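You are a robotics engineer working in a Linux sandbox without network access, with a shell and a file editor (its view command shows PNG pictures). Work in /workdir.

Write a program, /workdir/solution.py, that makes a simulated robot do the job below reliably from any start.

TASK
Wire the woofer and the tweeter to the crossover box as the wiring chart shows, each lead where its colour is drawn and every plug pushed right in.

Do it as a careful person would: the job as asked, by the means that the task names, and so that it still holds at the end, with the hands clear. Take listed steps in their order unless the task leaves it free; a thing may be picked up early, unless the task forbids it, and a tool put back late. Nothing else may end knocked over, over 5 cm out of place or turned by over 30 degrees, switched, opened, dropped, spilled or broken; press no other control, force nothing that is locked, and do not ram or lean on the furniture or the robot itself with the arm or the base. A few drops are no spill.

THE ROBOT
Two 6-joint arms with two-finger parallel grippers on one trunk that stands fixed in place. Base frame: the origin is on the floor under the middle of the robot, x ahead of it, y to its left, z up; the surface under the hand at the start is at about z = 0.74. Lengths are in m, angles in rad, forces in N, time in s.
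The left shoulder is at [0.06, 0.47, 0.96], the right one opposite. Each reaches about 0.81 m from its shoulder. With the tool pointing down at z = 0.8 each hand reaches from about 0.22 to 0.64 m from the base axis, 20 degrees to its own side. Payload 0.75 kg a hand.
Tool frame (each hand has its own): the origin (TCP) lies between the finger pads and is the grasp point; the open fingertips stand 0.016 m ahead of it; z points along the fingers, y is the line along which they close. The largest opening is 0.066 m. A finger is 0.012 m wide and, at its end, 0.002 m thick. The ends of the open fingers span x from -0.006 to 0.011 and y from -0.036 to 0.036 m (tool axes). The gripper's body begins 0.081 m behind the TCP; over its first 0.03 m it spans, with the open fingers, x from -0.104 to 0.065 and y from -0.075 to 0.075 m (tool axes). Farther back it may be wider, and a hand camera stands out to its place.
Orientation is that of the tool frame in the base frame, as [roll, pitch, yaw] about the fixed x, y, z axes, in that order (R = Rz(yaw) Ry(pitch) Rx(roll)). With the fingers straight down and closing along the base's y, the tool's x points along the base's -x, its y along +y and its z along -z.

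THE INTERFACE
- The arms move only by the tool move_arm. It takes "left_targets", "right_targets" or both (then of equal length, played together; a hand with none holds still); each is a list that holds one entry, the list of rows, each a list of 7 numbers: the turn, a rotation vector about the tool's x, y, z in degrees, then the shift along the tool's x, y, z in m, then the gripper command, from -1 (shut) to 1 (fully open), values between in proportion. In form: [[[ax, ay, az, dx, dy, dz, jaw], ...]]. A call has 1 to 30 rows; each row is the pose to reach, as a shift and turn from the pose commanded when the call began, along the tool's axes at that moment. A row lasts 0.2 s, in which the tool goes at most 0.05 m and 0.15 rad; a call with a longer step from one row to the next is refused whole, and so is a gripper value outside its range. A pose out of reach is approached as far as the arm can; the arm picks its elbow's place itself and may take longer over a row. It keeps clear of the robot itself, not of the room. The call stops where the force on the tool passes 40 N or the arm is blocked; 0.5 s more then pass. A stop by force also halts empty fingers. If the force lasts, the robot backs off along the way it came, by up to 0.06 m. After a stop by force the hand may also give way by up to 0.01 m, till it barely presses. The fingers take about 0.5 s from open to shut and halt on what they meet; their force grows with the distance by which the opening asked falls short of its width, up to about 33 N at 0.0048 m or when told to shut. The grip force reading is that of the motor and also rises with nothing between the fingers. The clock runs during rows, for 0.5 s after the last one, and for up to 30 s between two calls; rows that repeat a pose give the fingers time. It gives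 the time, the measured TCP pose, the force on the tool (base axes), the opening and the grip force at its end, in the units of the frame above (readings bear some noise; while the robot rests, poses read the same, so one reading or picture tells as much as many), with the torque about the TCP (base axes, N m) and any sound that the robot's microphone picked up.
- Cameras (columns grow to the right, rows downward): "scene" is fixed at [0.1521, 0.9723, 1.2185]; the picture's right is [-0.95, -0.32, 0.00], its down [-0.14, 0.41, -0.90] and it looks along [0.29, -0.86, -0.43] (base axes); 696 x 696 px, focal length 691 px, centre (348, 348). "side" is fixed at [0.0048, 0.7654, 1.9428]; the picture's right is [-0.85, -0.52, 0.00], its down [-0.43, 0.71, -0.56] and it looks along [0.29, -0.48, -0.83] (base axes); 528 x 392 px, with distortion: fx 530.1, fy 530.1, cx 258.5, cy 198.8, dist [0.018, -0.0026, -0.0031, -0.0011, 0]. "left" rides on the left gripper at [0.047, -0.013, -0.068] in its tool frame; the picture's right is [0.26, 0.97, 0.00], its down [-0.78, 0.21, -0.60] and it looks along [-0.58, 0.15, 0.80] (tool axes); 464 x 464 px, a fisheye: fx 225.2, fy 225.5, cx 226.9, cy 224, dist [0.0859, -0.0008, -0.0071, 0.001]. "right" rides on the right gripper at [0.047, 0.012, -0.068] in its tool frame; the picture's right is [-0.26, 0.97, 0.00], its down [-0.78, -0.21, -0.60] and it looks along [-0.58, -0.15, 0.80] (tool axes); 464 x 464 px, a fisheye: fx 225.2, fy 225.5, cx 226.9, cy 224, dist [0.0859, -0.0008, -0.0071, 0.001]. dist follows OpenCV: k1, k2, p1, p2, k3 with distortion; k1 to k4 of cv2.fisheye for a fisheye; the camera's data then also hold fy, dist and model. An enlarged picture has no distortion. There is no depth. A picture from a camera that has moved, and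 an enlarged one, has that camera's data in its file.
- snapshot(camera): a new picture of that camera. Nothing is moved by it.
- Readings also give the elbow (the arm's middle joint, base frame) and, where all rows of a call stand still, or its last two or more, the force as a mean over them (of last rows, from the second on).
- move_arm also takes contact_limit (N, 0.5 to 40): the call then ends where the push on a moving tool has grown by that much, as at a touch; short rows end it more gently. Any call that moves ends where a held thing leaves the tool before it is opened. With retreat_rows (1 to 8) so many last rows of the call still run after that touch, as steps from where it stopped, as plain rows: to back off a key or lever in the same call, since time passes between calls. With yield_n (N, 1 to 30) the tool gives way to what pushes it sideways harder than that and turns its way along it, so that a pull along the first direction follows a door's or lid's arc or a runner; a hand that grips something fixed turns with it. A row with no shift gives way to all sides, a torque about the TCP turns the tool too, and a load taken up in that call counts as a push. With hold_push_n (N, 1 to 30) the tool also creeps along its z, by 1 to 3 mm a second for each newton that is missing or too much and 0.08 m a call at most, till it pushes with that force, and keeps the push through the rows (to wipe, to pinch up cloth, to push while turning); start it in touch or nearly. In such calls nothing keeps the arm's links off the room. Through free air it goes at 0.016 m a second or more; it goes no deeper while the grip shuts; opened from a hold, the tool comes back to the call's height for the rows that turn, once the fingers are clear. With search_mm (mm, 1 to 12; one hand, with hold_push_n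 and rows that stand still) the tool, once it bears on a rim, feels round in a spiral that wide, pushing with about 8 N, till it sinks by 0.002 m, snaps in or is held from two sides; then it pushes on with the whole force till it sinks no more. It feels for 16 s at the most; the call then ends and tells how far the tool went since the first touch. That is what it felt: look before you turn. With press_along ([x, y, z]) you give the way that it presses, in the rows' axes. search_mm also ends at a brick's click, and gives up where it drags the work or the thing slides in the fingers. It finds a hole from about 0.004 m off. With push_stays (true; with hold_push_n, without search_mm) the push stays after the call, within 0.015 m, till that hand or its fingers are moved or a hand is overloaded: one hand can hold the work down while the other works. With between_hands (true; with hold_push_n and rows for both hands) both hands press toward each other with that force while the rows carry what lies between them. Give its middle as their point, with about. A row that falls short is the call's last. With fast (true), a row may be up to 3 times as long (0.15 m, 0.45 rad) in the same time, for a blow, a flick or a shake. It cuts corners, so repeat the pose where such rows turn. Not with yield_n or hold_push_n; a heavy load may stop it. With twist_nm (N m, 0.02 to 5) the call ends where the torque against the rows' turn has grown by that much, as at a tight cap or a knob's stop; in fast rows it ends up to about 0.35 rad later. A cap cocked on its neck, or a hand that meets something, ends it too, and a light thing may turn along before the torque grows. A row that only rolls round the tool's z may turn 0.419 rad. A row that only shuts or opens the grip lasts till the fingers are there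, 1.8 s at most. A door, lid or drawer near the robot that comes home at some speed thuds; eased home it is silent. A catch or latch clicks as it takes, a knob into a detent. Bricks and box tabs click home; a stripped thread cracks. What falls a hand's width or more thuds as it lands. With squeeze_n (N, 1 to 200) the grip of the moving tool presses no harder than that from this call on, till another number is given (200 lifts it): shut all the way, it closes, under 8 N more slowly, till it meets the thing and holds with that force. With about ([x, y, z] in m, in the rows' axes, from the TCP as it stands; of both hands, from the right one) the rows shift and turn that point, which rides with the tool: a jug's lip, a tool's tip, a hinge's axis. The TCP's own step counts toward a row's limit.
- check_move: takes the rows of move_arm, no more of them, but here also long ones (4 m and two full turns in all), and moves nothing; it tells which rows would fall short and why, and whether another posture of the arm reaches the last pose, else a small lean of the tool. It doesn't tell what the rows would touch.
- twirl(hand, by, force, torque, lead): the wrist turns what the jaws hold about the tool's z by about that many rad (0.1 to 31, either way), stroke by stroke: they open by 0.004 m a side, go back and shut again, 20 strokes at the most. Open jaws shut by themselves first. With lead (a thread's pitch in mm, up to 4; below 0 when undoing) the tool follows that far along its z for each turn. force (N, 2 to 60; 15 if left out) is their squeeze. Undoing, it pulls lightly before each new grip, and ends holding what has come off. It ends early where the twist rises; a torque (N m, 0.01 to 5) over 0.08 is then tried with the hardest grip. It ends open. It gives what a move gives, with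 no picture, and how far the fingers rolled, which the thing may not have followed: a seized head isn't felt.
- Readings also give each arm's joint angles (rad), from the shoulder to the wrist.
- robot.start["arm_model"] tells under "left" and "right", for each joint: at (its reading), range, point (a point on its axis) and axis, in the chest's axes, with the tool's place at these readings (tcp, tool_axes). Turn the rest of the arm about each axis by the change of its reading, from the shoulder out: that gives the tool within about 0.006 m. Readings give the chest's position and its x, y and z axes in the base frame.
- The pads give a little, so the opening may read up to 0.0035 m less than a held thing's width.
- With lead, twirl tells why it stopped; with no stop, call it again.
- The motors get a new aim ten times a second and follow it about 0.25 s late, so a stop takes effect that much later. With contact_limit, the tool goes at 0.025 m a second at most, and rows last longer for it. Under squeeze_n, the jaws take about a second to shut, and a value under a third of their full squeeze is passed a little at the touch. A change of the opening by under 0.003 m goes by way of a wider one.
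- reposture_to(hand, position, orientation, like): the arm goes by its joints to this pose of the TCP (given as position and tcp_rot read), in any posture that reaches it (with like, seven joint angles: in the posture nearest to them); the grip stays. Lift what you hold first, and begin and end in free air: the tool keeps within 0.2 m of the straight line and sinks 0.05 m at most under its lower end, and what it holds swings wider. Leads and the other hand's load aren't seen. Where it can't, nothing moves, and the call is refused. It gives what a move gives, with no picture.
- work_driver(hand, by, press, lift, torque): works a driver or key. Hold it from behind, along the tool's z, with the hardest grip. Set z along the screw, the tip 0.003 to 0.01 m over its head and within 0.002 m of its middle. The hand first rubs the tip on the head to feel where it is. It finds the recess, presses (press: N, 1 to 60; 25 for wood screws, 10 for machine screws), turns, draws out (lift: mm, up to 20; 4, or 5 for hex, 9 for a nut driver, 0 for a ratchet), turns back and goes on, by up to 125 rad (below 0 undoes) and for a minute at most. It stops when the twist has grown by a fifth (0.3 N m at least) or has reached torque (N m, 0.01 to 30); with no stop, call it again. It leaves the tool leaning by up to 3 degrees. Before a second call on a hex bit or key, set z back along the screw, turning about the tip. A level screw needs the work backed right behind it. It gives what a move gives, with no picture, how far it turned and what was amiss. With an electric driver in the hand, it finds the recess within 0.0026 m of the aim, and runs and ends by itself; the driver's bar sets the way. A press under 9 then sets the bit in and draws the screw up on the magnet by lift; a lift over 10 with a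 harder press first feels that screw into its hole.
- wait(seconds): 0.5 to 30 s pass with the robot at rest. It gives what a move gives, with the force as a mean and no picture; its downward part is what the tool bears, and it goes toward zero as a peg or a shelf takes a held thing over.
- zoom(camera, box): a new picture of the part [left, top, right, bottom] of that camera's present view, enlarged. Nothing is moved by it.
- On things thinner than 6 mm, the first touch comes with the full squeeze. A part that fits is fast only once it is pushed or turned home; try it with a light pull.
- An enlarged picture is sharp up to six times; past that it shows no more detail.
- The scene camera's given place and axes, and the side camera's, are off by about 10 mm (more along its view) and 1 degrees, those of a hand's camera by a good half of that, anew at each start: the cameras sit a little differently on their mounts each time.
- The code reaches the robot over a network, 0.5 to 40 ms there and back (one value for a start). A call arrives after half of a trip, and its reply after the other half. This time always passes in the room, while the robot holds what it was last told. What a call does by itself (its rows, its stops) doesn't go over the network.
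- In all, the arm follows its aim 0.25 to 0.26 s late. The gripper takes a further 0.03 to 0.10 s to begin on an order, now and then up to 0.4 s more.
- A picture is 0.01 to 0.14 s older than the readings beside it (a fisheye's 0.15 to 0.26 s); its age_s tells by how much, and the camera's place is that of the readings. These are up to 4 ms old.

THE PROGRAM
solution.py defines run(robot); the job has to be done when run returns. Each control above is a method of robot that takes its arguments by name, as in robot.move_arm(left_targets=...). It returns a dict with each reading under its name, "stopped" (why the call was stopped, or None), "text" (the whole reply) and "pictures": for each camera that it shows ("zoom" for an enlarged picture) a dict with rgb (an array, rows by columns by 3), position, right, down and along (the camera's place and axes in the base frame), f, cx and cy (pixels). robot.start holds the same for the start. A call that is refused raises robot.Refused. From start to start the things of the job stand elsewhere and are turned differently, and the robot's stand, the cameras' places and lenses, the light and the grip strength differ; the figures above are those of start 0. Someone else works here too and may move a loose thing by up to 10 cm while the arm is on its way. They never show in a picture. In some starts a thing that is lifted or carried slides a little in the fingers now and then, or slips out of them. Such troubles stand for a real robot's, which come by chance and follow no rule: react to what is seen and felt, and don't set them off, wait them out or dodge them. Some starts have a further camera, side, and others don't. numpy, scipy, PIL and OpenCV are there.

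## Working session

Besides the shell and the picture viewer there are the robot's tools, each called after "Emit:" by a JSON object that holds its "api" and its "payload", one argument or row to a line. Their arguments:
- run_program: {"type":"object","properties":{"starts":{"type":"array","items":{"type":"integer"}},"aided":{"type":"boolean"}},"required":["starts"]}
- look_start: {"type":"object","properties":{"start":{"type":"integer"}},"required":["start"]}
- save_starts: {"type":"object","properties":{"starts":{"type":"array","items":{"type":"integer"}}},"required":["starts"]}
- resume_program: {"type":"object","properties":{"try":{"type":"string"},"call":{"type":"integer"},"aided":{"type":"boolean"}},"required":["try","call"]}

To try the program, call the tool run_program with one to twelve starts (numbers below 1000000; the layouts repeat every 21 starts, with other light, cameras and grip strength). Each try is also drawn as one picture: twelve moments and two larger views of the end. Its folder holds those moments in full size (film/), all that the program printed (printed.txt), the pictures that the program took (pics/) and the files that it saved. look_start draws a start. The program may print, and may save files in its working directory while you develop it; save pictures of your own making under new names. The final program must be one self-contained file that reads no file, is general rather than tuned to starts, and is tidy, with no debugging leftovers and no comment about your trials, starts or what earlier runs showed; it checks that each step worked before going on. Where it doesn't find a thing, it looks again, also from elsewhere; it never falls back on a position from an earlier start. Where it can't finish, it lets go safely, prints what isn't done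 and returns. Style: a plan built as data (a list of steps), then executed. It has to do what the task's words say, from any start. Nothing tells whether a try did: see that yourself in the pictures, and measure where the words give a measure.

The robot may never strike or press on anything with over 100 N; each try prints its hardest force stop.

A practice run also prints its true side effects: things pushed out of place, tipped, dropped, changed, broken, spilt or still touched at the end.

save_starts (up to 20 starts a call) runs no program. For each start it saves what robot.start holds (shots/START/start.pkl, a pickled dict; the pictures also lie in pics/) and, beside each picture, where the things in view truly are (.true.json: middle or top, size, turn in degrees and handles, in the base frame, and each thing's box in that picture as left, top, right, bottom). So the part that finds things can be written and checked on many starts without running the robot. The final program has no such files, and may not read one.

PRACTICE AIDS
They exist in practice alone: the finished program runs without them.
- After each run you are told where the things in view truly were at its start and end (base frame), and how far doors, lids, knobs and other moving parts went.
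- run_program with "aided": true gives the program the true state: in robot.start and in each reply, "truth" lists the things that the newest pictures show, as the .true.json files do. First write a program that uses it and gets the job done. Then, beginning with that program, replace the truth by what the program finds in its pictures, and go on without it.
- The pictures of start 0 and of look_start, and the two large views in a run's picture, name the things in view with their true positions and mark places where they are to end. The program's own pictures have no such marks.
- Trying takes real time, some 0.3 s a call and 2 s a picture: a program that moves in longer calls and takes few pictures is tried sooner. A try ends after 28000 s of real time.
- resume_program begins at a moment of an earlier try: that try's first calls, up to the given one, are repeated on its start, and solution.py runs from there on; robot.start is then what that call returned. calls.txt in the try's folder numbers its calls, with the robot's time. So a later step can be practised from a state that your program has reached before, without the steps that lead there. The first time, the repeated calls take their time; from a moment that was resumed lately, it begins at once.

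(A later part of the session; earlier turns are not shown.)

```bash
cd /workdir/dev; ls; wc -l a_vision.py b_arm.py c_bench.py d_job.py z_dev.py; ls ../runs | tail -20
```

```text
a_vision.py
b_arm.py
build.sh
c_bench.py
d_job.py
lay.py
mkstate.py
old
s_state.py
show.py
t1.py
t10.py
t11.py
t12.py
t13.py
t14.py
t15.py
t16.py
t17.py
t18.py
t19.py
t2.py
t20.py
t3.py
t4.py
t5.py
t6.py
t7.py
t8.py
t9.py
tl.py
tools.py
x_exp1.py
x_exp2.py
x_exp3.py
z_dev.py
  515 a_vision.py
  200 b_arm.py
  139 c_bench.py
  554 d_job.py
   51 z_dev.py
 1459 total
006_start1
006_start16
006_start8
007_start0
008_start0
009_start0
010_start0
011_start0
012_start0
013_start0
014_start0
014_start1
014_start13
014_start6
015_start22
015_start23
015_start27
015_start29
015_start32
015_start34
```

```bash
cd /workdir/dev; cat d_job.py
```

```text
# ---------------------------------------------------------------- the job

CLEAR = TABLE + 0.125
AJAR = 24 * MM
NAMES = [box + pole for box in ("woofer", "LOW", "HIGH", "tweeter") for pole in (" +", " -")]
HALF_FRONTS = (0.08, 0.066, 0.066, 0.08)
BOX_TOP = 0.05
RIGHT_IN = 1.1 * MM
LIKELY = 0.58
AIMS = MM * np.array([[0, 0.4], [0, 2.2], [0, -1.4], [2, 0.4], [-2, 0.4], [0, 4], [0, -3.2]])
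PATIENCE = 3000


class Job:
    """What is known of the bench, and the things that the robot does there. Sockets count from 0 at the left."""

    def __init__(self, robot):
        self.robot = robot
        self.arms = [Arm(robot, "left"), Arm(robot, "right")]
        self.working = None
        self.hold = None
        self.pairs = []
        self.chart = None
        self.loose = {colour: [] for colour in COLOURS}  # (score, pose) of the plugs on the table, the surest first
        self.missed = []  # where a plug was thought to lie and did not
        self.gaps = {}  # for each socket with a plug in it, how much of the pin shows
        self.fumbles = Counter()
        self.grips_tried = Counter()

    # ------------------------------------------------------------ the bench as known

    @property
    def time(self):
        return max(arm.reply["t"] for arm in self.arms)

    def socket(self, index):
        return self.pairs[index // 2] @ pose((0, SOCKET_SIDE * (1 - 2 * (index % 2)), 0))

    def plugged(self, index):
        """The pose of the plug that sticks in a socket."""
        return self.socket(index) @ pose((-self.gaps[index], 0, 0)) @ SEATED

    def plugged_solids(self):
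        return [apply(self.plugged(index), solid * [1.05, 1.3, 1.3]) for index in self.gaps for solid in PLUG_SOLIDS[:2]]

    def is_home(self, index):
        return self.gaps.get(index, PIN) < RIGHT_IN

    def open_sockets(self, colour):
        return [index for index in range(8) if self.chart[index] == colour and index not in self.gaps]

    def ends(self, colour):
        """The poses of a lead's plugs, as far as they are known."""
        return ([self.plugged(index) for index in self.gaps if self.chart[index] == colour]
                + [plug for score, plug in self.loose[colour] if score >= LIKELY])

    def on_bench(self, points, margin=2 * MM):
        """Which points lie on the open table, at least so far before the boxes."""
        free = (np.abs(points[:, 1]) < 0.65) & (points[:, 0] > 0.15)
        for pair in self.pairs:
            local = apply(inv(pair), points)
            free &= (local[:, 0] < -margin) | (np.abs(local[:, 1]) > 0.11 + margin)
        return free & (points[:, 0] < max(pair[0, 3] for pair in self.pairs) + 0.06)

    def room(self, tool, opening, plugs=()):
        """The least distance from a hand to the boxes and to these plugs."""
        points, gaps = hand_points(tool, opening), []
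        for pair, half in zip(self.pairs, HALF_FRONTS):
            x, y, z = apply(inv(pair), points).T
            gaps.append(np.max([-x, np.abs(y) - half, z - BOX_TOP], 0).min())
        for plug in plugs:
            x, y, z = apply(inv(plug), points).T
            gaps.append(np.linalg.norm([x - np.clip(x, -0.022, FRONT), y, z], axis=0).min() - HALF_WIDTH)
        return min(gaps)

    # ------------------------------------------------------------ choosing holds and places

    def taking_cost(self, arm, plug, in_hand):
        """How hard it is for an arm to get at a plug on the table like this."""
        tool = plug @ inv(in_hand)
        others = [other for colour in COLOURS for other in self.ends(colour) if other is not plug]
        cramped = np.clip(1 - self.room(tool, AJAR, others) / (4 * MM), 0, 2)
        return max(arm.strain(drawn_up(tool, height)) for height in (0, 0.08)) + 2 * cramped ** 2

    def socket_holds(self, index):
        """For each arm and pitch, the easiest way to put a plug into a socket."""
        holds = []
        for arm in self.arms:
            for pitch in np.array([16, 21, 26, 31, 37]) * DEG:
                in_hand, choices = plug_in_hand(pitch), []
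                for lean in np.array([0, 10, 20]) * DEG * -arm.outward:
                    seated = self.socket(index) @ pose((5 * MM, 0, 0), (lean, 0, 0)) @ SEATED @ inv(in_hand)
                    strain = max(arm.strain(shifted(seated, by)) for by in ((0, 0, 0), (-0.02, 0, 0.075)))
                    choices.append(Hold(strain + 1.2 * pitch ** 2 + 2 * lean ** 2, arm, index, in_hand, lean))
                holds.append(easiest(choices))
        return holds

    def best_hold(self, plug, holds):
        """Of these holds, the easiest when the plug has first to be taken from where it lies."""
        return easiest([Hold(hold.cost + self.taking_cost(hold.arm, plug, hold.taken), hold.arm, hold.index, hold.taken, hold.lean)
                        for hold in holds if hold.cost < easiest(holds).cost + 2])

    def moving_hold(self, plug, index):
        """A hold on the barrel, the sleeve or the cable behind it by which to move a plug; each time another one."""
        holds = {}
        for back in np.array([2, 10, 20, 34]) * MM:
            holds[back] = easiest([Hold(self.taking_cost(arm, plug, plug_in_hand(pitch, back)) + pitch ** 2,
                                        arm, index, plug_in_hand(pitch, back))
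                                   for arm in self.arms for pitch in np.array([8, 16, 26, 37]) * DEG])
        back = min(holds, key=lambda back: holds[back].cost + 15 * back + 0.7 * self.grips_tried[index, back])
        self.grips_tried[index, back] += 1
        return holds[back]

    def free_spot(self, hold):
        """A place near by to lay the plug in the hand, clear of the other leads and handy for its socket."""
        colour, here = self.chart[hold.index], (hold.arm.tool @ hold.plug)[:3, 3]
        lines = [lead_line(*self.ends(other)) for other in COLOURS if other != colour and len(self.ends(other)) == 2]
        side = 1 if hold.index == self.chart.index(colour) else -1

        def awkwardness(spot):
            cost = 4 * np.linalg.norm(spot[:2, 3] - here[:2])
            cost += sum(np.exp(-(np.linalg.norm(line - spot[:2, 3], axis=1).min() / 0.03) ** 2) for line in lines)
            for twin in self.ends(colour):
                cost += 30 * (max(0, apart(spot, twin) - 0.25) + max(0, 0.04 - side * (spot[1, 3] - twin[1, 3])))
            return cost + self.taking_cost(hold.arm, spot, hold.taken)

        places = np.c_[here[:2] + grid(np.arange(-4, 2) * 0.03, span(0.15, 0.03)), np.full(66, TABLE + HALF_WIDTH)]
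        spots = [level(place, yaw) for place in places[self.on_bench(places, 0.08)] for yaw in span(20 * DEG, 20 * DEG)]
        if not spots:
            raise Trouble(f"there is no place to lay the {colour} plug")
        holds = self.socket_holds(hold.index)
        ranked = sorted(((awkwardness(spot), spot) for spot in spots), key=lambda entry: entry[0])[:90]
        return min(ranked, key=lambda entry: entry[0] + self.best_hold(entry[1], holds).cost)[1]

    # ------------------------------------------------------------ getting about

    def park(self, arm):
        arm.travel(hand_pose((0.32, 0.44 * arm.outward, 0.97), pitch=10 * DEG), CLEAR + 0.03, FULL_OPENING)

    def use(self, arm):
        """Makes room for this arm."""
        if self.working not in (None, arm):
            self.park(self.working)
        self.working = arm
        return arm

    def clear_hands(self):
        if self.working:
            self.park(self.working)
        self.working = None

    def let_go(self):
        """After a trouble: leaves the plug in its socket or lays it down, and lifts the open hand."""
        arm, hold = self.working, self.hold
        if arm is None:
            return
        try:
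            if hold:
                arm.grip(0)
                tip, held = self.tip(), arm.opening > 2 * MM
                if np.linalg.norm(tip[1:]) < 0.01 and tip[0] > (7 * MM if held else -5 * MM):
                    self.gaps[hold.index] = PIN / 2
                elif held:
                    self.lay_down()
        finally:
            self.hold = None
            arm.grip(max(AJAR, arm.opening))
            arm.go(shifted(arm.tool, (-0.008, 0, max(0.01, CLEAR - arm.tool[2, 3]))), pace=0.02)

    # ------------------------------------------------------------ looking round

    def calibrate_cameras(self):
        for arm in self.arms:
            self.park(arm)
            for turn in (25, -50, 0):
                picture = self.robot.snapshot(camera=arm.side)["pictures"][arm.side]
                mount = calibrate_mount(picture, arm.mount, arm.opening)
                if mount is not None:
                    arm.mount = mount
                    break
                arm.go(arm.tool @ pose(turn=(0, 0, turn * DEG)))
            else:
                raise Trouble(f"the {arm.side} camera does not show its fingers")

    def find_boxes(self):
        sightings = []
        for x, places in ((0.36, (0.29, 0.07)), (0.33, (0.4, 0.17))):
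            for arm in self.arms:
                for y in np.multiply(places, arm.outward):
                    self.use(arm).travel(hand_pose((x, y, 0.88), pitch=42 * DEG), CLEAR, FULL_OPENING)
                    for side in (0.075, -0.075):
                        view = arm.look(np.array([0.52, y + side, TABLE + SOCKET_HEIGHT]), 0.26)
                        sightings += [Sighting(arm, fit) for fit in find_pairs(view)]
            if len(group_sightings(sightings)) == 4:
                break
        else:
            raise Trouble("the four pairs of sockets are not all in sight")
        self.pairs = calibrate(self.arms, sightings)
        for arm in self.arms[::-1]:
            for pair in self.pairs[::-arm.outward]:
                spot = pair @ hand_pose((-0.085, 0, 0.05), pitch=22 * DEG)
                if arm.strain(spot) < 1:
                    self.use(arm).travel(spot, CLEAR)
                    sightings += [Sighting(arm, fit) for fit in find_pairs(arm.look(pair[:3, 3] - (0, 0, 0.01), 0.14))]
        self.pairs = calibrate(self.arms, sightings)
        note("pairs", pairs=self.pairs, n=len(sightings), offsets=[a.offsets for a in self.arms])  #DEV
        if len(self.pairs) != 4 or abs(apart(*self.pairs[1:3]) - 0.128) > 0.012:
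            raise Trouble("the sockets seen are not those of a crossover between two speakers")

    def read_wiring(self):
        crossover = upright((self.pairs[1] + self.pairs[2]) / 2)
        for arm in sorted(self.arms, key=lambda arm: -arm.outward * crossover[1, 3]):
            for back, yaw in ((0.14, 0), (0.2, 8), (0.2, -8)):
                spot = crossover @ hand_pose((-back, -0.02 * arm.outward, 0.14), (yaw - 5 * arm.outward) * DEG, 35 * DEG)
                self.use(arm).travel(spot, CLEAR, FULL_OPENING)
                self.chart = read_chart(arm.look(apply(crossover, (0.25, 0, 0.13)), 0.48), crossover)
                if self.chart:
                    return
        raise Trouble("the wiring chart could not be read")

    def note_plugs(self, view, colours):
        """Adds what a view shows to the loose plugs."""
        view.hidden += hull_mask(view, self.plugged_solids(), 1)
        found = find_plugs(view, colours, self.on_bench)
        note("plugs", found=[(c, s, f.pose, f.share) for c, s, f in found], fits=[(f.pose, f.points, f.good, f.seen) for _, _, f in found])  #DEV
        for colour in colours:
            fresh = [(score - 0.1 * sum(apart(fit.pose, spot) < 0.02 for spot in self.missed), lying(fit.pose))
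                     for seen, score, fit in found if seen == colour]
            kept = []
            for score, plug in sorted(fresh + self.loose[colour], key=lambda entry: -entry[0]):
                if score > 0.45 and all(np.linalg.norm(apply(inv(other), plug[:3, 3]) / (3, 1, 1)) > 0.011 for _, other in kept):
                    kept.append((score, plug))
            self.loose[colour] = kept[:len(self.open_sockets(colour))]

    def find_leads(self, colours=tuple(COLOURS), near=0.5):
        """Looks the table over, beginning near that y, till the loose plugs of these colours are found."""

        def lacking(sure):
            return [c for c in colours if sum(score > sure for score, _ in self.loose[c]) < len(self.open_sockets(c))]

        self.loose.update({colour: [] for colour in colours})
        for x, pitch, places in ((0.31, 12, (0.06, 0.24, 0.42)), (0.38, 20, (0.0, 0.15, 0.33)), (0.27, 2, (0.13, 0.33, 0.53))):
            for y in sorted(set(places) | set(np.negative(places)), key=lambda y: abs(y - near)):
                arm = self.use(self.arms[int(y < 0)])
                arm.travel(hand_pose((x, y, 0.92), pitch=pitch * DEG), CLEAR, FULL_OPENING)
                self.note_plugs(arm.look(), lacking(0.8))
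                if not lacking(0.65):
                    break
            note("loose", loose=self.loose)  #DEV
            if not lacking(LIKELY):
                return
        if lacking(0):
            raise Trouble(f"not all {' and '.join(lacking(0))} plugs are in sight")

    def plug_for(self, index):
        """Where the plug for a socket lies: of a lead's two, the left one goes to the left socket."""
        colour = self.chart[index]
        if len(self.loose[colour]) < len(self.open_sockets(colour)):
            self.find_leads([colour], self.socket(index)[1, 3])
        return sorted((plug for _, plug in self.loose[colour]), key=lambda T: -T[1, 3])[self.open_sockets(colour).index(index)]

    def sight_pair(self, arm, index):
        """Finds the pair with this socket again, from higher up if need be, and goes with it if it has moved."""
        for reach, size in ((8 * MM, 0.125), (45 * MM, 0.22), (0.11, 0.36), (8 * MM, 0.14)):
            pair = self.pairs[index // 2]
            view = arm.look(apply(pair, (-0.008, 0, -0.008)), size)
            fingers = view.hidden
            in_hand = [apply(arm.tool @ self.hold.plug, solid) for solid in PLUG_SOLIDS] if self.hold else []
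            view.hidden = fingers + hull_mask(view, self.plugged_solids() + in_hand, 2)
            steps = span(reach, 1.5 * MM if reach < 0.02 else 2.5 * MM)
            moves = grid(steps, steps, span(2 * MM * (reach < 0.02), 2 * MM), span(8 * DEG * (reach > 0.02), 4 * DEG))
            poses = [pair @ level(move[:3], move[3]) for move in moves]
            scores = np.concatenate([pair_scores(view, part) for part in np.array_split(poses, len(poses) // 2000 + 1)])
            fit = fit_pair(view, poses[np.argmax(scores)], [5 * MM, 5 * MM, 2 * MM, 0.5 * DEG, 0.5 * DEG, 2 * DEG])
            note("fit", what="pair", fits=[(fit.pose, fit.points, fit.good, fit.seen)], change=np.r_[(inv(pair) @ fit.pose)[:3, 3], turn_of(inv(pair) @ fit.pose)], share=fit.share, cov=fit.covariance, score=scores.max(), pose=fit.pose, index=index)  #DEV
            view.hidden = fingers
            if fit.good.sum() < 45 or fit.share < 0.6:
                arm.go(shifted(arm.tool, (0, 0, 0.02)))
                continue
< truncated lines 282-284 >
...   self.pairs[3 - index // 2] = moved @ self.pairs[3 - index // 2]
            self.pairs[index // 2] = fit.pose
            if apart(pair, fit.pose) < 0.02:
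                return view
            arm.travel(moved @ arm.tool, CLEAR)
        raise Trouble(f"the socket {NAMES[index]} is not in sight")

    def measure_gap(self, view, index):
        """Notes how much of the pin still shows at a socket, or that no plug is in it."""
        view.hidden += hull_mask(view, [apply(self.socket(index), ring(0, 12.5))])
        fit = track_plug(view, self.chart[index], self.socket(index) @ SEATED, grid(np.arange(-14, 2) * MM, [0], [0]),
                         grid(span(30 * DEG, 10 * DEG), [0], [0]), [10 * MM, 0.4 * MM, 0.4 * MM, 20 * DEG, 1.5 * DEG, 1.5 * DEG],
                         pin=False)
        note("fit", what="gap", fits=[(fit.pose, fit.points, fit.good, fit.seen)], change=fit.change, share=fit.share, index=index)  #DEV
        if fit.share > 0.55:
            self.gaps[index] = max(0, -fit.change[0])
        elif fit.share < 0.3:
            self.gaps.pop(index, None)

    def inspect(self, *indices):
        """Looks at sockets of one pair from above."""
        hold = easiest(self.socket_holds(indices[0]))
        spot = self.socket(indices[0]) @ pose(turn=(hold.lean, 0, 0)) @ SEATED @ inv(hold.plug)
        aside = np.mean([self.socket(index)[:3, 3] for index in indices], 0) - self.socket(indices[0])[:3, 3]
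        self.use(hold.arm).travel(shifted(spot, aside + (-0.006, 0, 0.07)), CLEAR, FULL_OPENING)
        view = self.sight_pair(hold.arm, indices[0])
        for index in indices:
            self.measure_gap(view, index)

    # ------------------------------------------------------------ taking a plug

    def come_over(self, index):
        """Brings a hand over the plug for a socket, and gives the plug's pose as seen from there."""
        colour, holds = self.chart[index], self.socket_holds(index)
        for _ in range(4):
            plug = self.plug_for(index)
            taker, facing = self.best_hold(plug, holds).arm, level(plug[:3, 3], np.clip(yaw_of(plug), -0.7, 0.7))
            spots = [(arm, facing @ hand_pose((-0.08 * pitch, 0, 0.115), pitch=pitch), pitch)
                     for arm in self.arms for pitch in np.array([16, 26, 37]) * DEG]
            arm, spot, _ = min(spots, key=lambda s: s[0].strain(s[1]) + 0.7 * (s[0] is not taker) + s[2] ** 2)
            self.use(arm).travel(spot, CLEAR, FULL_OPENING)
            self.loose = {c: [(min(score, LIKELY), T) for score, T in found if apart(T, plug) > 0.05]
                          for c, found in self.loose.items()}
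            self.note_plugs(arm.look(plug[:3, 3], 0.26), [c for c in COLOURS if self.open_sockets(c)])
            if all(apart(T, plug) > 0.03 for _, T in self.loose[colour]):
                self.missed.append(plug)
            elif len(self.loose[colour]) == len(self.open_sockets(colour)) and apart(self.plug_for(index), plug) < 0.03:
                return self.plug_for(index)
        raise Trouble(f"the {colour} plug could not be made out")

    def follow_plug(self, arm, colour, plug, reach):
        """The pose of a plug on the table, from close by."""
        view = arm.look(plug[:3, 3], 0.075 + 2 * reach)
        fit = track_plug(view, colour, plug, grid(span(reach, MM), span(reach, MM), [0]),
                         grid([0], [0], span(9 * DEG, 3 * DEG)), [reach, reach, 1.2 * MM, 2 * DEG, 1.5 * DEG, 6 * DEG])
        note("fit", what="follow", fits=[(fit.pose, fit.points, fit.good, fit.seen)], share=fit.share, change=fit.change, pose=fit.pose, colour=colour)  #DEV
        if fit.share < 0.4:
            raise Trouble(f"the {colour} plug is not where it lay")
        return fit.pose

    def grasp(self, plug, hold):
        """Takes a plug off the table. The fingers come down shut, so that no other lead gets between them."""
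        arm, colour, tool = self.use(hold.arm), self.chart[hold.index], inv(hold.taken)
        note("hold", index=hold.index, cost=hold.cost, side=hold.arm.side, plug=hold.plug, lean=hold.lean)  #DEV
        if hold.cost > 3:
            raise Trouble(f"no hand can take the {colour} plug as it lies")
        arm.travel(drawn_up(plug @ tool, 0.07), CLEAR, 2 * MM)
        arm.go(drawn_up(plug @ tool, 0.019), pace=0.015, rest=1)
        arm.grip(AJAR)
        seen = self.follow_plug(arm, colour, plug, 8 * MM)
        arm.go(drawn_up(lying(seen) @ tool, 0.014), rest=0)
        for _ in range(3):
            arm.go(lying(seen) @ tool, pace=0.007)
            seen = self.follow_plug(arm, colour, seen, 4 * MM)
            if np.all(np.abs((inv(lying(seen)) @ arm.tool @ hold.taken)[:3, 3]) < MM * np.array([2.5, 2.5, 1.8])):
                break
        self.hold, hold.plug = hold, squared_up(inv(arm.tool) @ seen)
        arm.grip(0)
        if arm.opening < 2 * MM:
            raise Trouble(f"the fingers have missed the {colour} plug")
        self.loose[colour] = [entry for entry in self.loose[colour] if entry[1] is not plug]
        arm.go(*(shifted(arm.tool, by) for by in ((-0.005, 0, 0.004), (-0.028, 0, 0.008), (-0.035, 0, 0.045))), pace=0.012)

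    def lay_down(self):
        """Lays the plug in the hand at a free place."""
        hold, arm, colour = self.hold, self.hold.arm, self.chart[self.hold.index]
        if self.tip()[0] > -0.03:
            arm.go(arm.tool @ pose(-0.035 * hold.plug[:3, 0]), pace=0.012, rest=0)
        spot = self.free_spot(hold)
        note("lay", spot=spot, at=arm.tool @ hold.plug)  #DEV
        arm.travel(shifted(spot @ inv(hold.taken), (0, 0, 0.03)), TABLE + 0.085)
        arm.go(shifted(spot @ inv(hold.taken), (0, 0, 2 * MM)), pace=0.008, rest=0)
        self.hold = None
        self.loose[colour] = (self.loose[colour] + [(LIKELY, spot)])[:len(self.open_sockets(colour))]
        arm.grip(AJAR)
        arm.go(drawn_up(arm.tool, 0.05), pace=0.015, rest=0)

    def check_hold(self):
        """Sees that the plug is in the hand, and how it sits there."""
        arm, colour = self.hold.arm, self.chart[self.hold.index]
        if not 9 * MM < arm.opening < 13.5 * MM:
            raise Trouble(f"the fingers are {arm.opening / MM:.0f} mm apart, which is not the width of a plug")
        guess = arm.tool @ squared_up(self.hold.plug)
        view = arm.look(apply(guess, (3 * MM, 0, 0)), 0.07)
        fit = fit_plug(view, colour, guess, [1.5 * MM, 0.3 * MM, 0.7 * MM, 2 * DEG, 1.5 * DEG, 0.7 * DEG])
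        if fit.share < 0.75 or abs(fit.change[4]) > 2.5 * DEG:
            fit = track_plug(view, colour, guess, grid(span(8 * MM, MM), [0], span(3 * MM, MM)),
                             grid([0], span(25 * DEG, 5 * DEG), [0]), [4 * MM, 0.3 * MM, 1.5 * MM, 2 * DEG, 8 * DEG, 0.7 * DEG])
        note("fit", what="hold", fits=[(fit.pose, fit.points, fit.good, fit.seen)], held=inv(arm.tool) @ fit.pose, share=fit.share, cov=fit.covariance, change=fit.change, pose=fit.pose, colour=colour)  #DEV
        if fit.share < 0.5:
            raise Trouble(f"the {colour} plug does not show between the fingers as it should")
        self.hold.plug = inv(arm.tool) @ fit.pose

    def take(self, index):
        """Takes the plug for a socket. One that lies badly, or has just been fumbled, is first moved to a better place."""
        plug, holds = self.come_over(index), self.socket_holds(index)
        self.fumbles[index] += 1
        if self.fumbles[index] % 2 == 0 or self.best_hold(plug, holds).cost > easiest(holds).cost + 0.8:
            self.grasp(plug, self.moving_hold(plug, index))
            self.lay_down()
            plug = self.come_over(index)
        self.grasp(plug, self.best_hold(plug, holds))
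        self.check_hold()
        self.fumbles[index] = 0

    # ------------------------------------------------------------ plugging in

    def tool_for(self, *tip):
        """The tool's pose that has the pin along the socket's axis, with its tip there in the socket's frame."""
        return self.socket(self.hold.index) @ pose(tip - TIP, (self.hold.lean, 0, 0)) @ inv(self.hold.plug)

    def tip(self):
        return apply(inv(self.socket(self.hold.index)) @ self.hold.arm.tool @ self.hold.plug, TIP)

    def run_up(self, depths, aim):
        """Steps along the axis through free air; gives the force that the joints' friction shows meanwhile."""
        arm, forces = self.hold.arm, []
        for depth in depths:
            arm.go(self.tool_for(depth, *aim), pace=0.006, gain=0.7)
            note("step", what="run", tip=self.tip(), force=arm.force)  #DEV
            forces.append(arm.force)
        return np.mean(forces[-3:], 0)

    def push(self, aim, drag):
        """Pushes the plug in step by step till it has snapped home, giving way sideways once the pin is in.

        Gives how much of the pin is thought to show then, or None if the pin has met the socket's rim.
        """
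        arm, sag, axes = self.hold.arm, self.hold.arm.sag, self.socket(self.hold.index)[:3, :3]
        tip, load, owed, since_snap = self.tip(), np.zeros(3), 0, 0
        try:
            for _ in range(30):
                across = aim if tip[0] < 4 * MM else tip[1:] + np.clip(load[1:] * (0.4, 0.15), -1.2, 1.2) * MM
                arm.go(self.tool_for(tip[0] + 2.5 * MM, *across), pace=0.006, gain=0.8, free=False)
                gained, tip = self.tip()[0] - tip[0], self.tip()
                load = axes.T @ (arm.force - drag)
                owed += 2.5 * MM - gained
                since_snap += since_snap > 0 or "snap" in (arm.reply.get("heard") or "")
                note("step", what="push", tip=tip, force=load, owed=owed)  #DEV
                if since_snap > 3 or (since_snap > 1 and load[0] < -12):
                    break
                if since_snap == 0 and tip[0] < 7 * MM and owed > 5.5 * MM:
                    return None
                if load[0] < -26 or (since_snap == 0 and tip[0] > PIN + 7 * MM):
                    break
            return 0 if since_snap else max(2 * MM, PIN - tip[0])
        finally:
            arm.relax(sag)

    def put_in(self):
        arm, index = self.hold.arm, self.hold.index
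        arm.travel(self.tool_for(-0.035, 0, 0.075), CLEAR, rest=0)
        for aim in AIMS:
            arm.go(self.tool_for(-0.022, 0, 0.075), self.tool_for(0.002, 0, 0.075))
            self.sight_pair(arm, index)
            arm.go(self.tool_for(-0.024, 0, 0.065), self.tool_for(-0.03, *aim), self.tool_for(-0.02, *aim), pace=0.02)
            self.check_hold()
            seated = self.tool_for(PIN, 0, 0)
            if self.room(seated, 12 * MM) < 1.5 * MM or arm.strain(seated) > self.hold.cost + 1.5:
                raise Trouble(f"the {self.chart[index]} plug has slid too far in the fingers")
            gap = self.push(aim, self.run_up(MM * np.array([-14, -9, -5, -2]), aim))
            if gap is not None:
                return self.leave(gap)
            arm.go(self.tool_for(-0.02, *self.tip()[1:]), pace=0.008, rest=0)
        raise Trouble(f"the {self.chart[index]} plug does not find the socket {NAMES[index]}")

    def leave(self, gap):
        """Lets go of a plug in its socket, and looks how far it is in."""
        arm, index = self.hold.arm, self.hold.index
        self.hold, self.gaps[index] = None, gap
        arm.grip(AJAR)
        arm.go(shifted(arm.tool, (-0.004, 0, 0.025)), pace=0.015, rest=0)
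        arm.go(shifted(arm.tool, (-0.002, 0, 0.035)), opening=FULL_OPENING, rest=3)
        self.measure_gap(self.sight_pair(arm, index), index)

    def press_home(self, index):
        """Takes hold of a plug that sticks in its socket, and pushes it right in."""
        hold, depth = easiest(self.socket_holds(index)), PIN - self.gaps[index]
        arm, self.hold = self.use(hold.arm), hold
        arm.travel(self.tool_for(depth - 0.012, 0, 0.03), CLEAR - 0.02, AJAR, rest=1)
        arm.go(self.tool_for(depth - 0.012, 0, 0), pace=0.01, rest=0)
        drag = self.run_up(depth + MM * np.array([-7, -3, 0]), (0, 0))
        hold.plug = hold.plug @ pose((depth - self.tip()[0], 0, 0))
        arm.grip(0)
        gap = self.push((0, 0), drag)
        self.leave(self.gaps[index] if gap is None else gap)

    # ------------------------------------------------------------ the steps

    def connect(self, index):
        """Sees to it that the plug which the chart shows at a socket is right in."""
        if index in self.gaps and not self.is_home(index):
            self.inspect(index)
        if index not in self.gaps:
            self.take(index)
            self.put_in()
        for _ in range(2):
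            if index in self.gaps and not self.is_home(index):
                self.press_home(index)
        if not self.is_home(index):
            raise Trouble(f"the {self.chart[index]} plug is not right in the socket {NAMES[index]}")

    def wiring_steps(self):
        lies = [self.plug_for(index) for index in range(8)]
        goals = [self.socket(index) @ SEATED for index in range(8)]
        return [Step(f"the {self.chart[index]} plug in {NAMES[index]}", self.connect, (index,))
                for index in wiring_order(self.chart, lies, goals)]


# ---------------------------------------------------------------- the plan

Step = namedtuple("Step", "name action arguments", defaults=[()])


def execute(job, plan, tries):
    """Runs the steps, each up to so many times; gives those that did not work."""
    failed = []
    for step in plan:
        for _ in range(tries if job.time < PATIENCE else 1):
            try:
                note("step", what="begin", name=step.name)  #DEV
                step.action(*step.arguments)
                break
            except (Trouble, job.robot.Refused) as trouble:
                print(f"{step.name}: {trouble}")
                note("trouble", text=f"{step.name}: {trouble}")  #DEV
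                try:
                    job.let_go()
                except (Trouble, job.robot.Refused) as trouble:
                    print(f"letting go: {trouble}")
                    note("trouble", text=f"letting go: {trouble}")  #DEV
        else:
            failed.append(step)
    return failed


def run(robot):
    job = Job(robot)
    survey = [Step("the hand cameras", job.calibrate_cameras), Step("the boxes", job.find_boxes),
              Step("the chart", job.read_wiring), Step("the leads", job.find_leads)]
    if not any(execute(job, [step], 3) for step in survey):
        wiring = job.wiring_steps()
        checks = [Step(f"a look at {NAMES[index][:-2]}", job.inspect, (index, index + 1)) for index in (6, 4, 2, 0)]
        for _ in range(3):
            execute(job, wiring, 4)
            execute(job, checks, 2)
            if all(map(job.is_home, range(8))) or job.time > PATIENCE:
                break
    execute(job, [Step("the hands clear", job.clear_hands)], 2)
    undone = [NAMES[index] for index in range(8) if not job.is_home(index)]
    print("Not done: the plugs for " + ", ".join(undone) if undone else "All eight plugs are right in.")
```

```bash
cd /workdir/dev; cat b_arm.py c_bench.py
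```

```text
# ---------------------------------------------------------------- an arm

JOINTS = [0, 1, 3, 4, 5, 6]
FRICTION = np.array([2.5, 16, 6.5, 2, 3, 2]) * 1e-3
FULL_OPENING = 66 * MM
WRIST = 0.2
HAND_DOWN = np.diag([-1.0, 1, -1, 1])


def hand_pose(position, yaw=0.0, pitch=0.0, lean=0.0):
    """The fingers down, then pitched ahead, leant about the heading, and turned to it."""
    return level(position, yaw) @ pose(turn=(lean, 0, 0)) @ pose(turn=(0, -pitch, 0)) @ HAND_DOWN


def shifted(T, by):
    return pose(by) @ T


def drawn_up(tool, height):
    """The tool, drawn back along its fingers till it is that much higher."""
    return tool @ pose((0, 0, height / tool[2, 2]))


def jaw_for(opening):
    return float(min(1, 2 * opening / FULL_OPENING - 1))


def between(start, goal, pace, turn_pace):
    """Even steps from start (left out) to goal."""
    shift, turn = goal[:3, 3] - start[:3, 3], turn_of(inv(start) @ goal)
    count = max(1, int(np.ceil(max(np.linalg.norm(shift) / pace, np.linalg.norm(turn) / turn_pace))))
    return [shifted(start @ pose(turn=turn * k / count), shift * k / count) for k in range(1, count + 1)]


class Arm:
    """An arm with its camera. Poses are the tool's true ones, as far as the joints' offsets are known."""

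    def __init__(self, robot, side):
        self.robot, self.side = robot, side
        self.outward = 1 if side == "left" else -1
        model, chest = robot.start["arm_model"][side], np.array(robot.start["chest position"])
        self.zero = np.array(model["at"])[JOINTS]
        self.limits = np.array(model["range"])[JOINTS]
        self.points = np.array(model["point"])[JOINTS] + chest
        self.axes = unit(np.array(model["axis"])[JOINTS])
        self.tool_zero = pose(model["tcp"] + chest, Rotation.from_matrix(np.transpose(model["tool_axes"])).as_rotvec())
        turn = Rotation.from_euler("xyz", [-36.6, 0, 90 - 14.8 * self.outward], degrees=True)
        self.mount = pose(MM * np.array([47.4, -12.5 * self.outward, -67.5]), turn.as_rotvec())
        self.lens = View(robot.start["pictures"][side], np.eye(4))
        self.offsets = np.zeros(6)
        self.sag = np.zeros(6)
        self.friction = FRICTION.copy()
        self.heading = np.zeros(6)
        self.jaw = 1.0
        self.take(robot.start)
        self.command = self.read_pose

    def forward(self, angles):
        """The tool's pose at these joint angles, and its Jacobian."""
        T, axes, points = np.eye(4), [], []
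        for axis, point, angle in zip(self.axes, self.points, angles - self.zero):
            axes.append(T[:3, :3] @ axis)
            points.append(apply(T, point))
            link = pose(turn=axis * angle)
            link[:3, 3] = point - link[:3, :3] @ point
            T = T @ link
        T = T @ self.tool_zero
        return T, np.r_[np.cross(axes, T[:3, 3] - points).T, np.transpose(axes)]

    def inverse(self, goal, angles):
        """The joint angles for a pose, sought from the given ones."""
        for _ in range(30):
            T, slope = self.forward(angles)
            miss = np.r_[goal[:3, 3] - T[:3, 3], turn_of(goal @ inv(T))]
            if np.abs(miss).max() < 1e-5:
                break
            step = np.linalg.solve(slope.T @ slope + 1e-5 * np.eye(6), slope.T @ miss)
            angles = angles + step / max(1, np.abs(step).max() / 0.4)
        return angles

    def take(self, reply):
        self.reply = reply
        turn = Rotation.from_euler("xyz", reply[self.side + "_tcp_rot"])
        self.read_pose = pose(reply[self.side + "_position"], turn.as_rotvec())
        self.read = self.inverse(self.read_pose, np.array(reply[self.side + "_joint angles"])[JOINTS])
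        self.opening = reply[self.side + "_grip_width"]

    @property
    def tool(self):
        return self.forward(self.read + self.offsets)[0]

    @property
    def force(self):
        return np.array(self.reply.get(self.side + "_mean force", self.reply[self.side + "_wrist_force"]))

    def send(self, commands, rest=0):
        """Plays commanded poses, then rests for so many rows."""
        path = [self.command]
        for command in commands:
            path += between(path[-1], command, 0.045, 0.135)
        path = path[1:] + path[-1:] * rest
        for first in range(0, len(path), 30):
            steps = [inv(self.command) @ T for T in path[first:first + 30]]
            rows = [[*(turn_of(T) / DEG).tolist(), *T[:3, 3].tolist(), self.jaw] for T in steps]
            self.take(self.robot.move_arm(**{self.side + "_targets": [rows]}))
            self.command = self.command @ steps[-1]
            note("send", side=self.side, command=self.command, read=self.read, reply=self.reply, n=len(rows))  #DEV
            if self.reply["stopped"]:
                self.command, self.heading = self.read_pose, np.zeros(6)
                raise Trouble(f"the {self.side} arm {self.reply['stopped']}")
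            if "out of reach" in self.reply["text"]:
                self.command = self.forward(self.read + self.sag + self.heading * self.friction)[0]
                raise Trouble(f"the {self.side} arm fell short")

    def orders(self, goals, pace):
        """The commands that lead through the goals, each joint led by as much as friction holds it back."""
        angles, at, commands = self.read + self.offsets, self.tool, []
        for goal in goals:
            for T in between(at, goal, pace, max(3 * pace, 0.03)):
                before, angles = angles, self.inverse(T, angles)
                self.heading = np.where(np.abs(angles - before) > 4e-4, np.sign(angles - before), self.heading)
                led = angles - self.offsets + self.sag + self.heading * self.friction
                commands.append(self.forward(np.clip(led, *(self.limits + (0.03, -0.03)).T))[0])
            at = goal
        return commands

    def go(self, *goals, opening=None, pace=0.03, rest=2, gain=1.0, free=True):
        """Moves along straight lines through the goals, and learns that share of how far the joints lag."""
        if opening is not None:
            self.jaw = jaw_for(opening)
        heading, read = self.heading, self.read
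        self.send(self.orders(goals, pace), rest)
        if free and abs(self.force[2]) > 13:
            what = "bears on something" if self.force[2] > 0 else "is held down"
            self.relax(self.sag)
            raise Trouble(f"the {self.side} hand {what}")
        lag = self.inverse(self.command, self.read) - self.read
        short = (lag - self.sag) * self.heading - self.friction
        if np.abs(self.read - read).max() < 0.03:
            learnt = self.friction + (heading * self.heading < 0) * short * [0.1, 0.4, 0.2, 0.1, 0.1, 0.1]
            self.friction = np.clip(learnt, FRICTION / 2, FRICTION * 1.6)
        self.sag = self.sag + gain * (lag - self.heading * self.friction - self.sag)
        note("go", side=self.side, goal=goals[-1], tool=self.tool, heading=self.heading, lag=lag, friction=self.friction, want=self.inverse(goals[-1], self.read + self.offsets) - self.offsets, read=self.read, sag=self.sag)  #DEV

    def relax(self, sag):
        """Stops pressing: the arm stays where it is, with the sag that it had in free air."""
        self.sag, self.heading = sag, np.zeros(6)
        self.send([self.forward(self.read + sag)[0]], 1)

    def posture(self, goal):
        """The joint angles for a pose, with the elbow up and the wrist bent down."""
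        way = apply(goal, (0, 0, -WRIST)) - self.points[1]
        waist = -np.arctan2(way[1], way[0])
        roll = (waist + np.arctan2(-goal[0, 1], goal[1, 1]) + np.pi) % (2 * np.pi) - np.pi
        return self.inverse(goal, np.array([waist, 0.3, 1.5, 0, 1.1, roll]))

    def strain(self, goal):
        """0 for a pose that the arm takes with ease, over 1 for one that it should not try."""
        stretch = (np.linalg.norm(apply(goal, (0, 0, -WRIST)) - self.points[1]) - 0.55) / 0.045
        if stretch > 1:
            return stretch ** 2
        angles = self.posture(goal)
        room = np.minimum(angles - self.limits[:, 0], self.limits[:, 1] - angles).min()
        return max(0, stretch, (0.5 - angles[4]) / 0.35, (0.3 - room) / 0.2) ** 2

    def travel(self, goal, height, opening=None, rest=2):
        """Goes up to that height, across, and down to the goal, turning the way that the joints can."""
        start = self.tool
        first, last = (shifted(T, (0, 0, max(0, height - T[2, 3]))) for T in (start, goal))
        goals = [first]
        for share in (0.25, 0.5, 0.75):
            T = self.forward((self.read + self.offsets) * (1 - share) + self.posture(last) * share)[0]
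            T[:3, 3] = first[:3, 3] * (1 - share) + last[:3, 3] * share
            goals += [T] * bool(np.linalg.norm(turn_of(inv(start) @ goal)) > 0.6)
        goals.append(last)
        if apart(start, last) > 0.1 and goal[2, 3] < height - 0.02:
            self.go(*goals, opening=opening, rest=1)
            goals = []
        self.go(*goals, goal, opening=opening, rest=rest)

    def grip(self, opening):
        self.jaw = jaw_for(opening)
        self.send([self.command], 2)

    def look(self, at=None, size=0.0):
        """A new view from the hand's camera, enlarged to size about a point if one is given."""
        place = self.tool @ self.mount
        if at is None:
            picture = self.robot.snapshot(camera=self.side)["pictures"][self.side]
        else:
            half = np.clip(self.lens.focal[0] * size / 2 / np.linalg.norm(at - place[:3, 3]), 40, 150)
            middle = np.clip(self.lens.pixels(apply(inv(place), at)), half, len(self.lens.rgb) - half)
            box = np.r_[middle - half, middle + half].round().astype(int).tolist()
            picture = self.robot.zoom(camera=self.side, box=box)["pictures"]["zoom"]
        view = View(picture, place)
        view.hidden += hull_mask(view, finger_solids(self.tool, self.opening), 1)
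        note("look", side=self.side, view=view, tool=self.tool, read=self.read, opening=self.opening, mount=self.mount, offsets=self.offsets)  #DEV
        return view


# ---------------------------------------------------------------- the boxes


def upright(T):
    """The pose of a pair of sockets, set level and at its known height."""
    return level([*T[:2, 3], TABLE + SOCKET_HEIGHT], yaw_of(T))


class Sighting:
    """A pair of sockets as one arm saw it."""

    def __init__(self, arm, fit):
        self.arm, self.read, self.from_tool = arm, arm.read, inv(arm.tool) @ fit.pose
        self.distance = np.linalg.norm(self.from_tool[:3, 3])
        floor = np.diag(np.r_[[0.5 * MM] * 3, [0.15 * DEG] * 3] ** 2)
        self.weight = np.linalg.cholesky(np.linalg.inv(fit.covariance + floor)).T

    @property
    def pose(self):
        return self.arm.forward(self.read + self.arm.offsets)[0] @ self.from_tool


def group_sightings(sightings):
    """The sightings in groups of one pair each, from left to right. The nearest ones found the groups."""
    groups = []
    for sighting in sorted(sightings, key=lambda s: s.distance):
        gaps = [abs(group[0].pose[1, 3] - sighting.pose[1, 3]) for group in groups]
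        if min(gaps, default=1) < 0.06:
            groups[np.argmin(gaps)].append(sighting)
        elif min(gaps, default=1) > 0.08 and sighting.distance < 0.33 and len(groups) < 4:
            groups.append([sighting])
    return sorted(groups, key=lambda group: -group[0].pose[1, 3])


def calibrate(arms, sightings):
    """Sets the joints' offsets so that all sightings agree; gives the pairs from left to right."""
    groups = group_sightings(sightings)
    weights = np.array([s.weight for group in groups for s in group])

    def unpack(x):
        for arm, offsets in zip(arms, x[:12].reshape(2, 6)):
            arm.offsets = offsets
        return [level([px, py, TABLE + SOCKET_HEIGHT], yaw) for px, py, yaw in x[12:].reshape(-1, 3)]

    def misses(x):
        gaps = np.array([inv(pair) @ s.pose for pair, group in zip(unpack(x), groups) for s in group])
        gaps = np.c_[gaps[:, :3, 3], Rotation.from_matrix(gaps[:, :3, :3]).as_rotvec()]
        return np.r_[np.einsum("nij,nj->ni", weights, gaps).ravel(), x[:12] / 0.03]

    first = [arm.offsets for arm in arms] + [[*g[0].pose[:2, 3], yaw_of(g[0].pose)] for g in groups]
    return unpack(least_squares(misses, np.concatenate(first), x_scale=0.01, loss="soft_l1", f_scale=2, ftol=1e-3).x)


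# ---------------------------------------------------------------- holds and leads

CABLE_LENGTH = 0.33
SEATED = pose((-FRONT, 0, 0))
HAND_BODY = MM * np.array([[x, side * y, -81] for x, y in ((-104, 25), (-20, 75), (20, 75), (65, 25)) for side in (1, -1)])


@dataclass
class Hold:
    """How the plug for a socket is held: its pose in the tool frame as taken and as last seen, and its roll in the socket."""
    cost: float
    arm: Arm
    index: int
    taken: np.ndarray
    lean: float = 0.0

    def __post_init__(self):
        self.plug = self.taken


def easiest(holds):
    return min(holds, key=lambda hold: hold.cost)


def plug_in_hand(pitch, back=2 * MM):
    """A plug's pose in the frame of a tool that takes it from the table at this pitch, so far behind its middle."""
    pad = np.array([3.4 * MM, 0, 16 * MM - (5.6 * MM - 5.2 * MM * np.sin(pitch)) / np.cos(pitch)])
    return pose(pad) @ inv(hand_pose((-back, 0, 0), pitch=pitch))


def squared_up(plug):
    """A plug's pose in the tool frame once the shut fingers have set it straight."""
    return pose(plug[:3, 3] * [1, 0, 1]) @ inv(hand_pose((0, 0, 0), pitch=np.arctan2(plug[2, 0], -plug[0, 0])))


def lying(T):
    """The pose of a plug, set flat on the table."""
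    return level([*T[:2, 3], TABLE + HALF_WIDTH], yaw_of(T))


def hand_points(tool, opening):
    """Points all over the fingers and the body of a hand."""
    fingers = finger_solids(tool, opening)
    between_corners = [(share * solid[:, None] + (1 - share) * solid[None]).reshape(-1, 3)
                       for solid in fingers[:2] for share in (0.15, 0.3, 0.45)]
    return np.concatenate([*between_corners, *fingers[2:], apply(tool, HAND_BODY)])


def lead_line(first, second):
    """Where a lead with its plugs at these poses will lie, seen from above."""
    t = np.linspace(0, 1, 60)[:, None]
    weights = np.c_[(1 - t) ** 3, 3 * t * (1 - t) ** 2, 3 * t ** 2 * (1 - t), t ** 3]
    for bulge in np.arange(0.035, 0.3, 0.005):
        knots = [apply(T, (-back, 0, 0)) for T, back in ((first, 0.025), (first, bulge), (second, bulge), (second, 0.025))]
        cable = weights @ knots
        if np.linalg.norm(np.diff(cable, axis=0), axis=1).sum() > CABLE_LENGTH - 0.01:
            break
    plugs = [apply(T, np.outer(span(25 * MM, 5 * MM), (1, 0, 0))) for T in (first, second)]
    return np.concatenate([cable, *plugs])[:, :2]


def wiring_order(chart, lies, goals):
    """The sockets in the order in which the leads get least in the way of the plugs still to be taken."""
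    ends = {colour: [index for index in range(8) if chart[index] == colour] for colour in COLOURS}

    @cache
    def hindrance(index, colour, placed):
        line = lead_line(*(goals[end] if end in placed else lies[end] for end in ends[colour]))
        nearest = np.linalg.norm(line - lies[index][:2, 3], axis=1).min()
        return np.exp(-(nearest / 0.035) ** 2) if placed else 0.5 * np.exp(-(nearest / 0.015) ** 2)

    @cache
    def best(done):
        choices = []
        for rank, index in enumerate(sorted(set(range(8)) - done)):
            cost = 0.02 * rank + sum(hindrance(index, colour, done & frozenset(ends[colour]))
                                     for colour in COLOURS if colour != chart[index])
            for twin in set(ends[chart[index]]) - done - {index}:
                cost += 3 * max(0, apart(goals[index], lies[twin]) - 0.22)
            later, order = best(done | {index})
            choices.append((cost + later, [index] + order))
        return min(choices, default=(0, []))

    return best(frozenset())[1]
```

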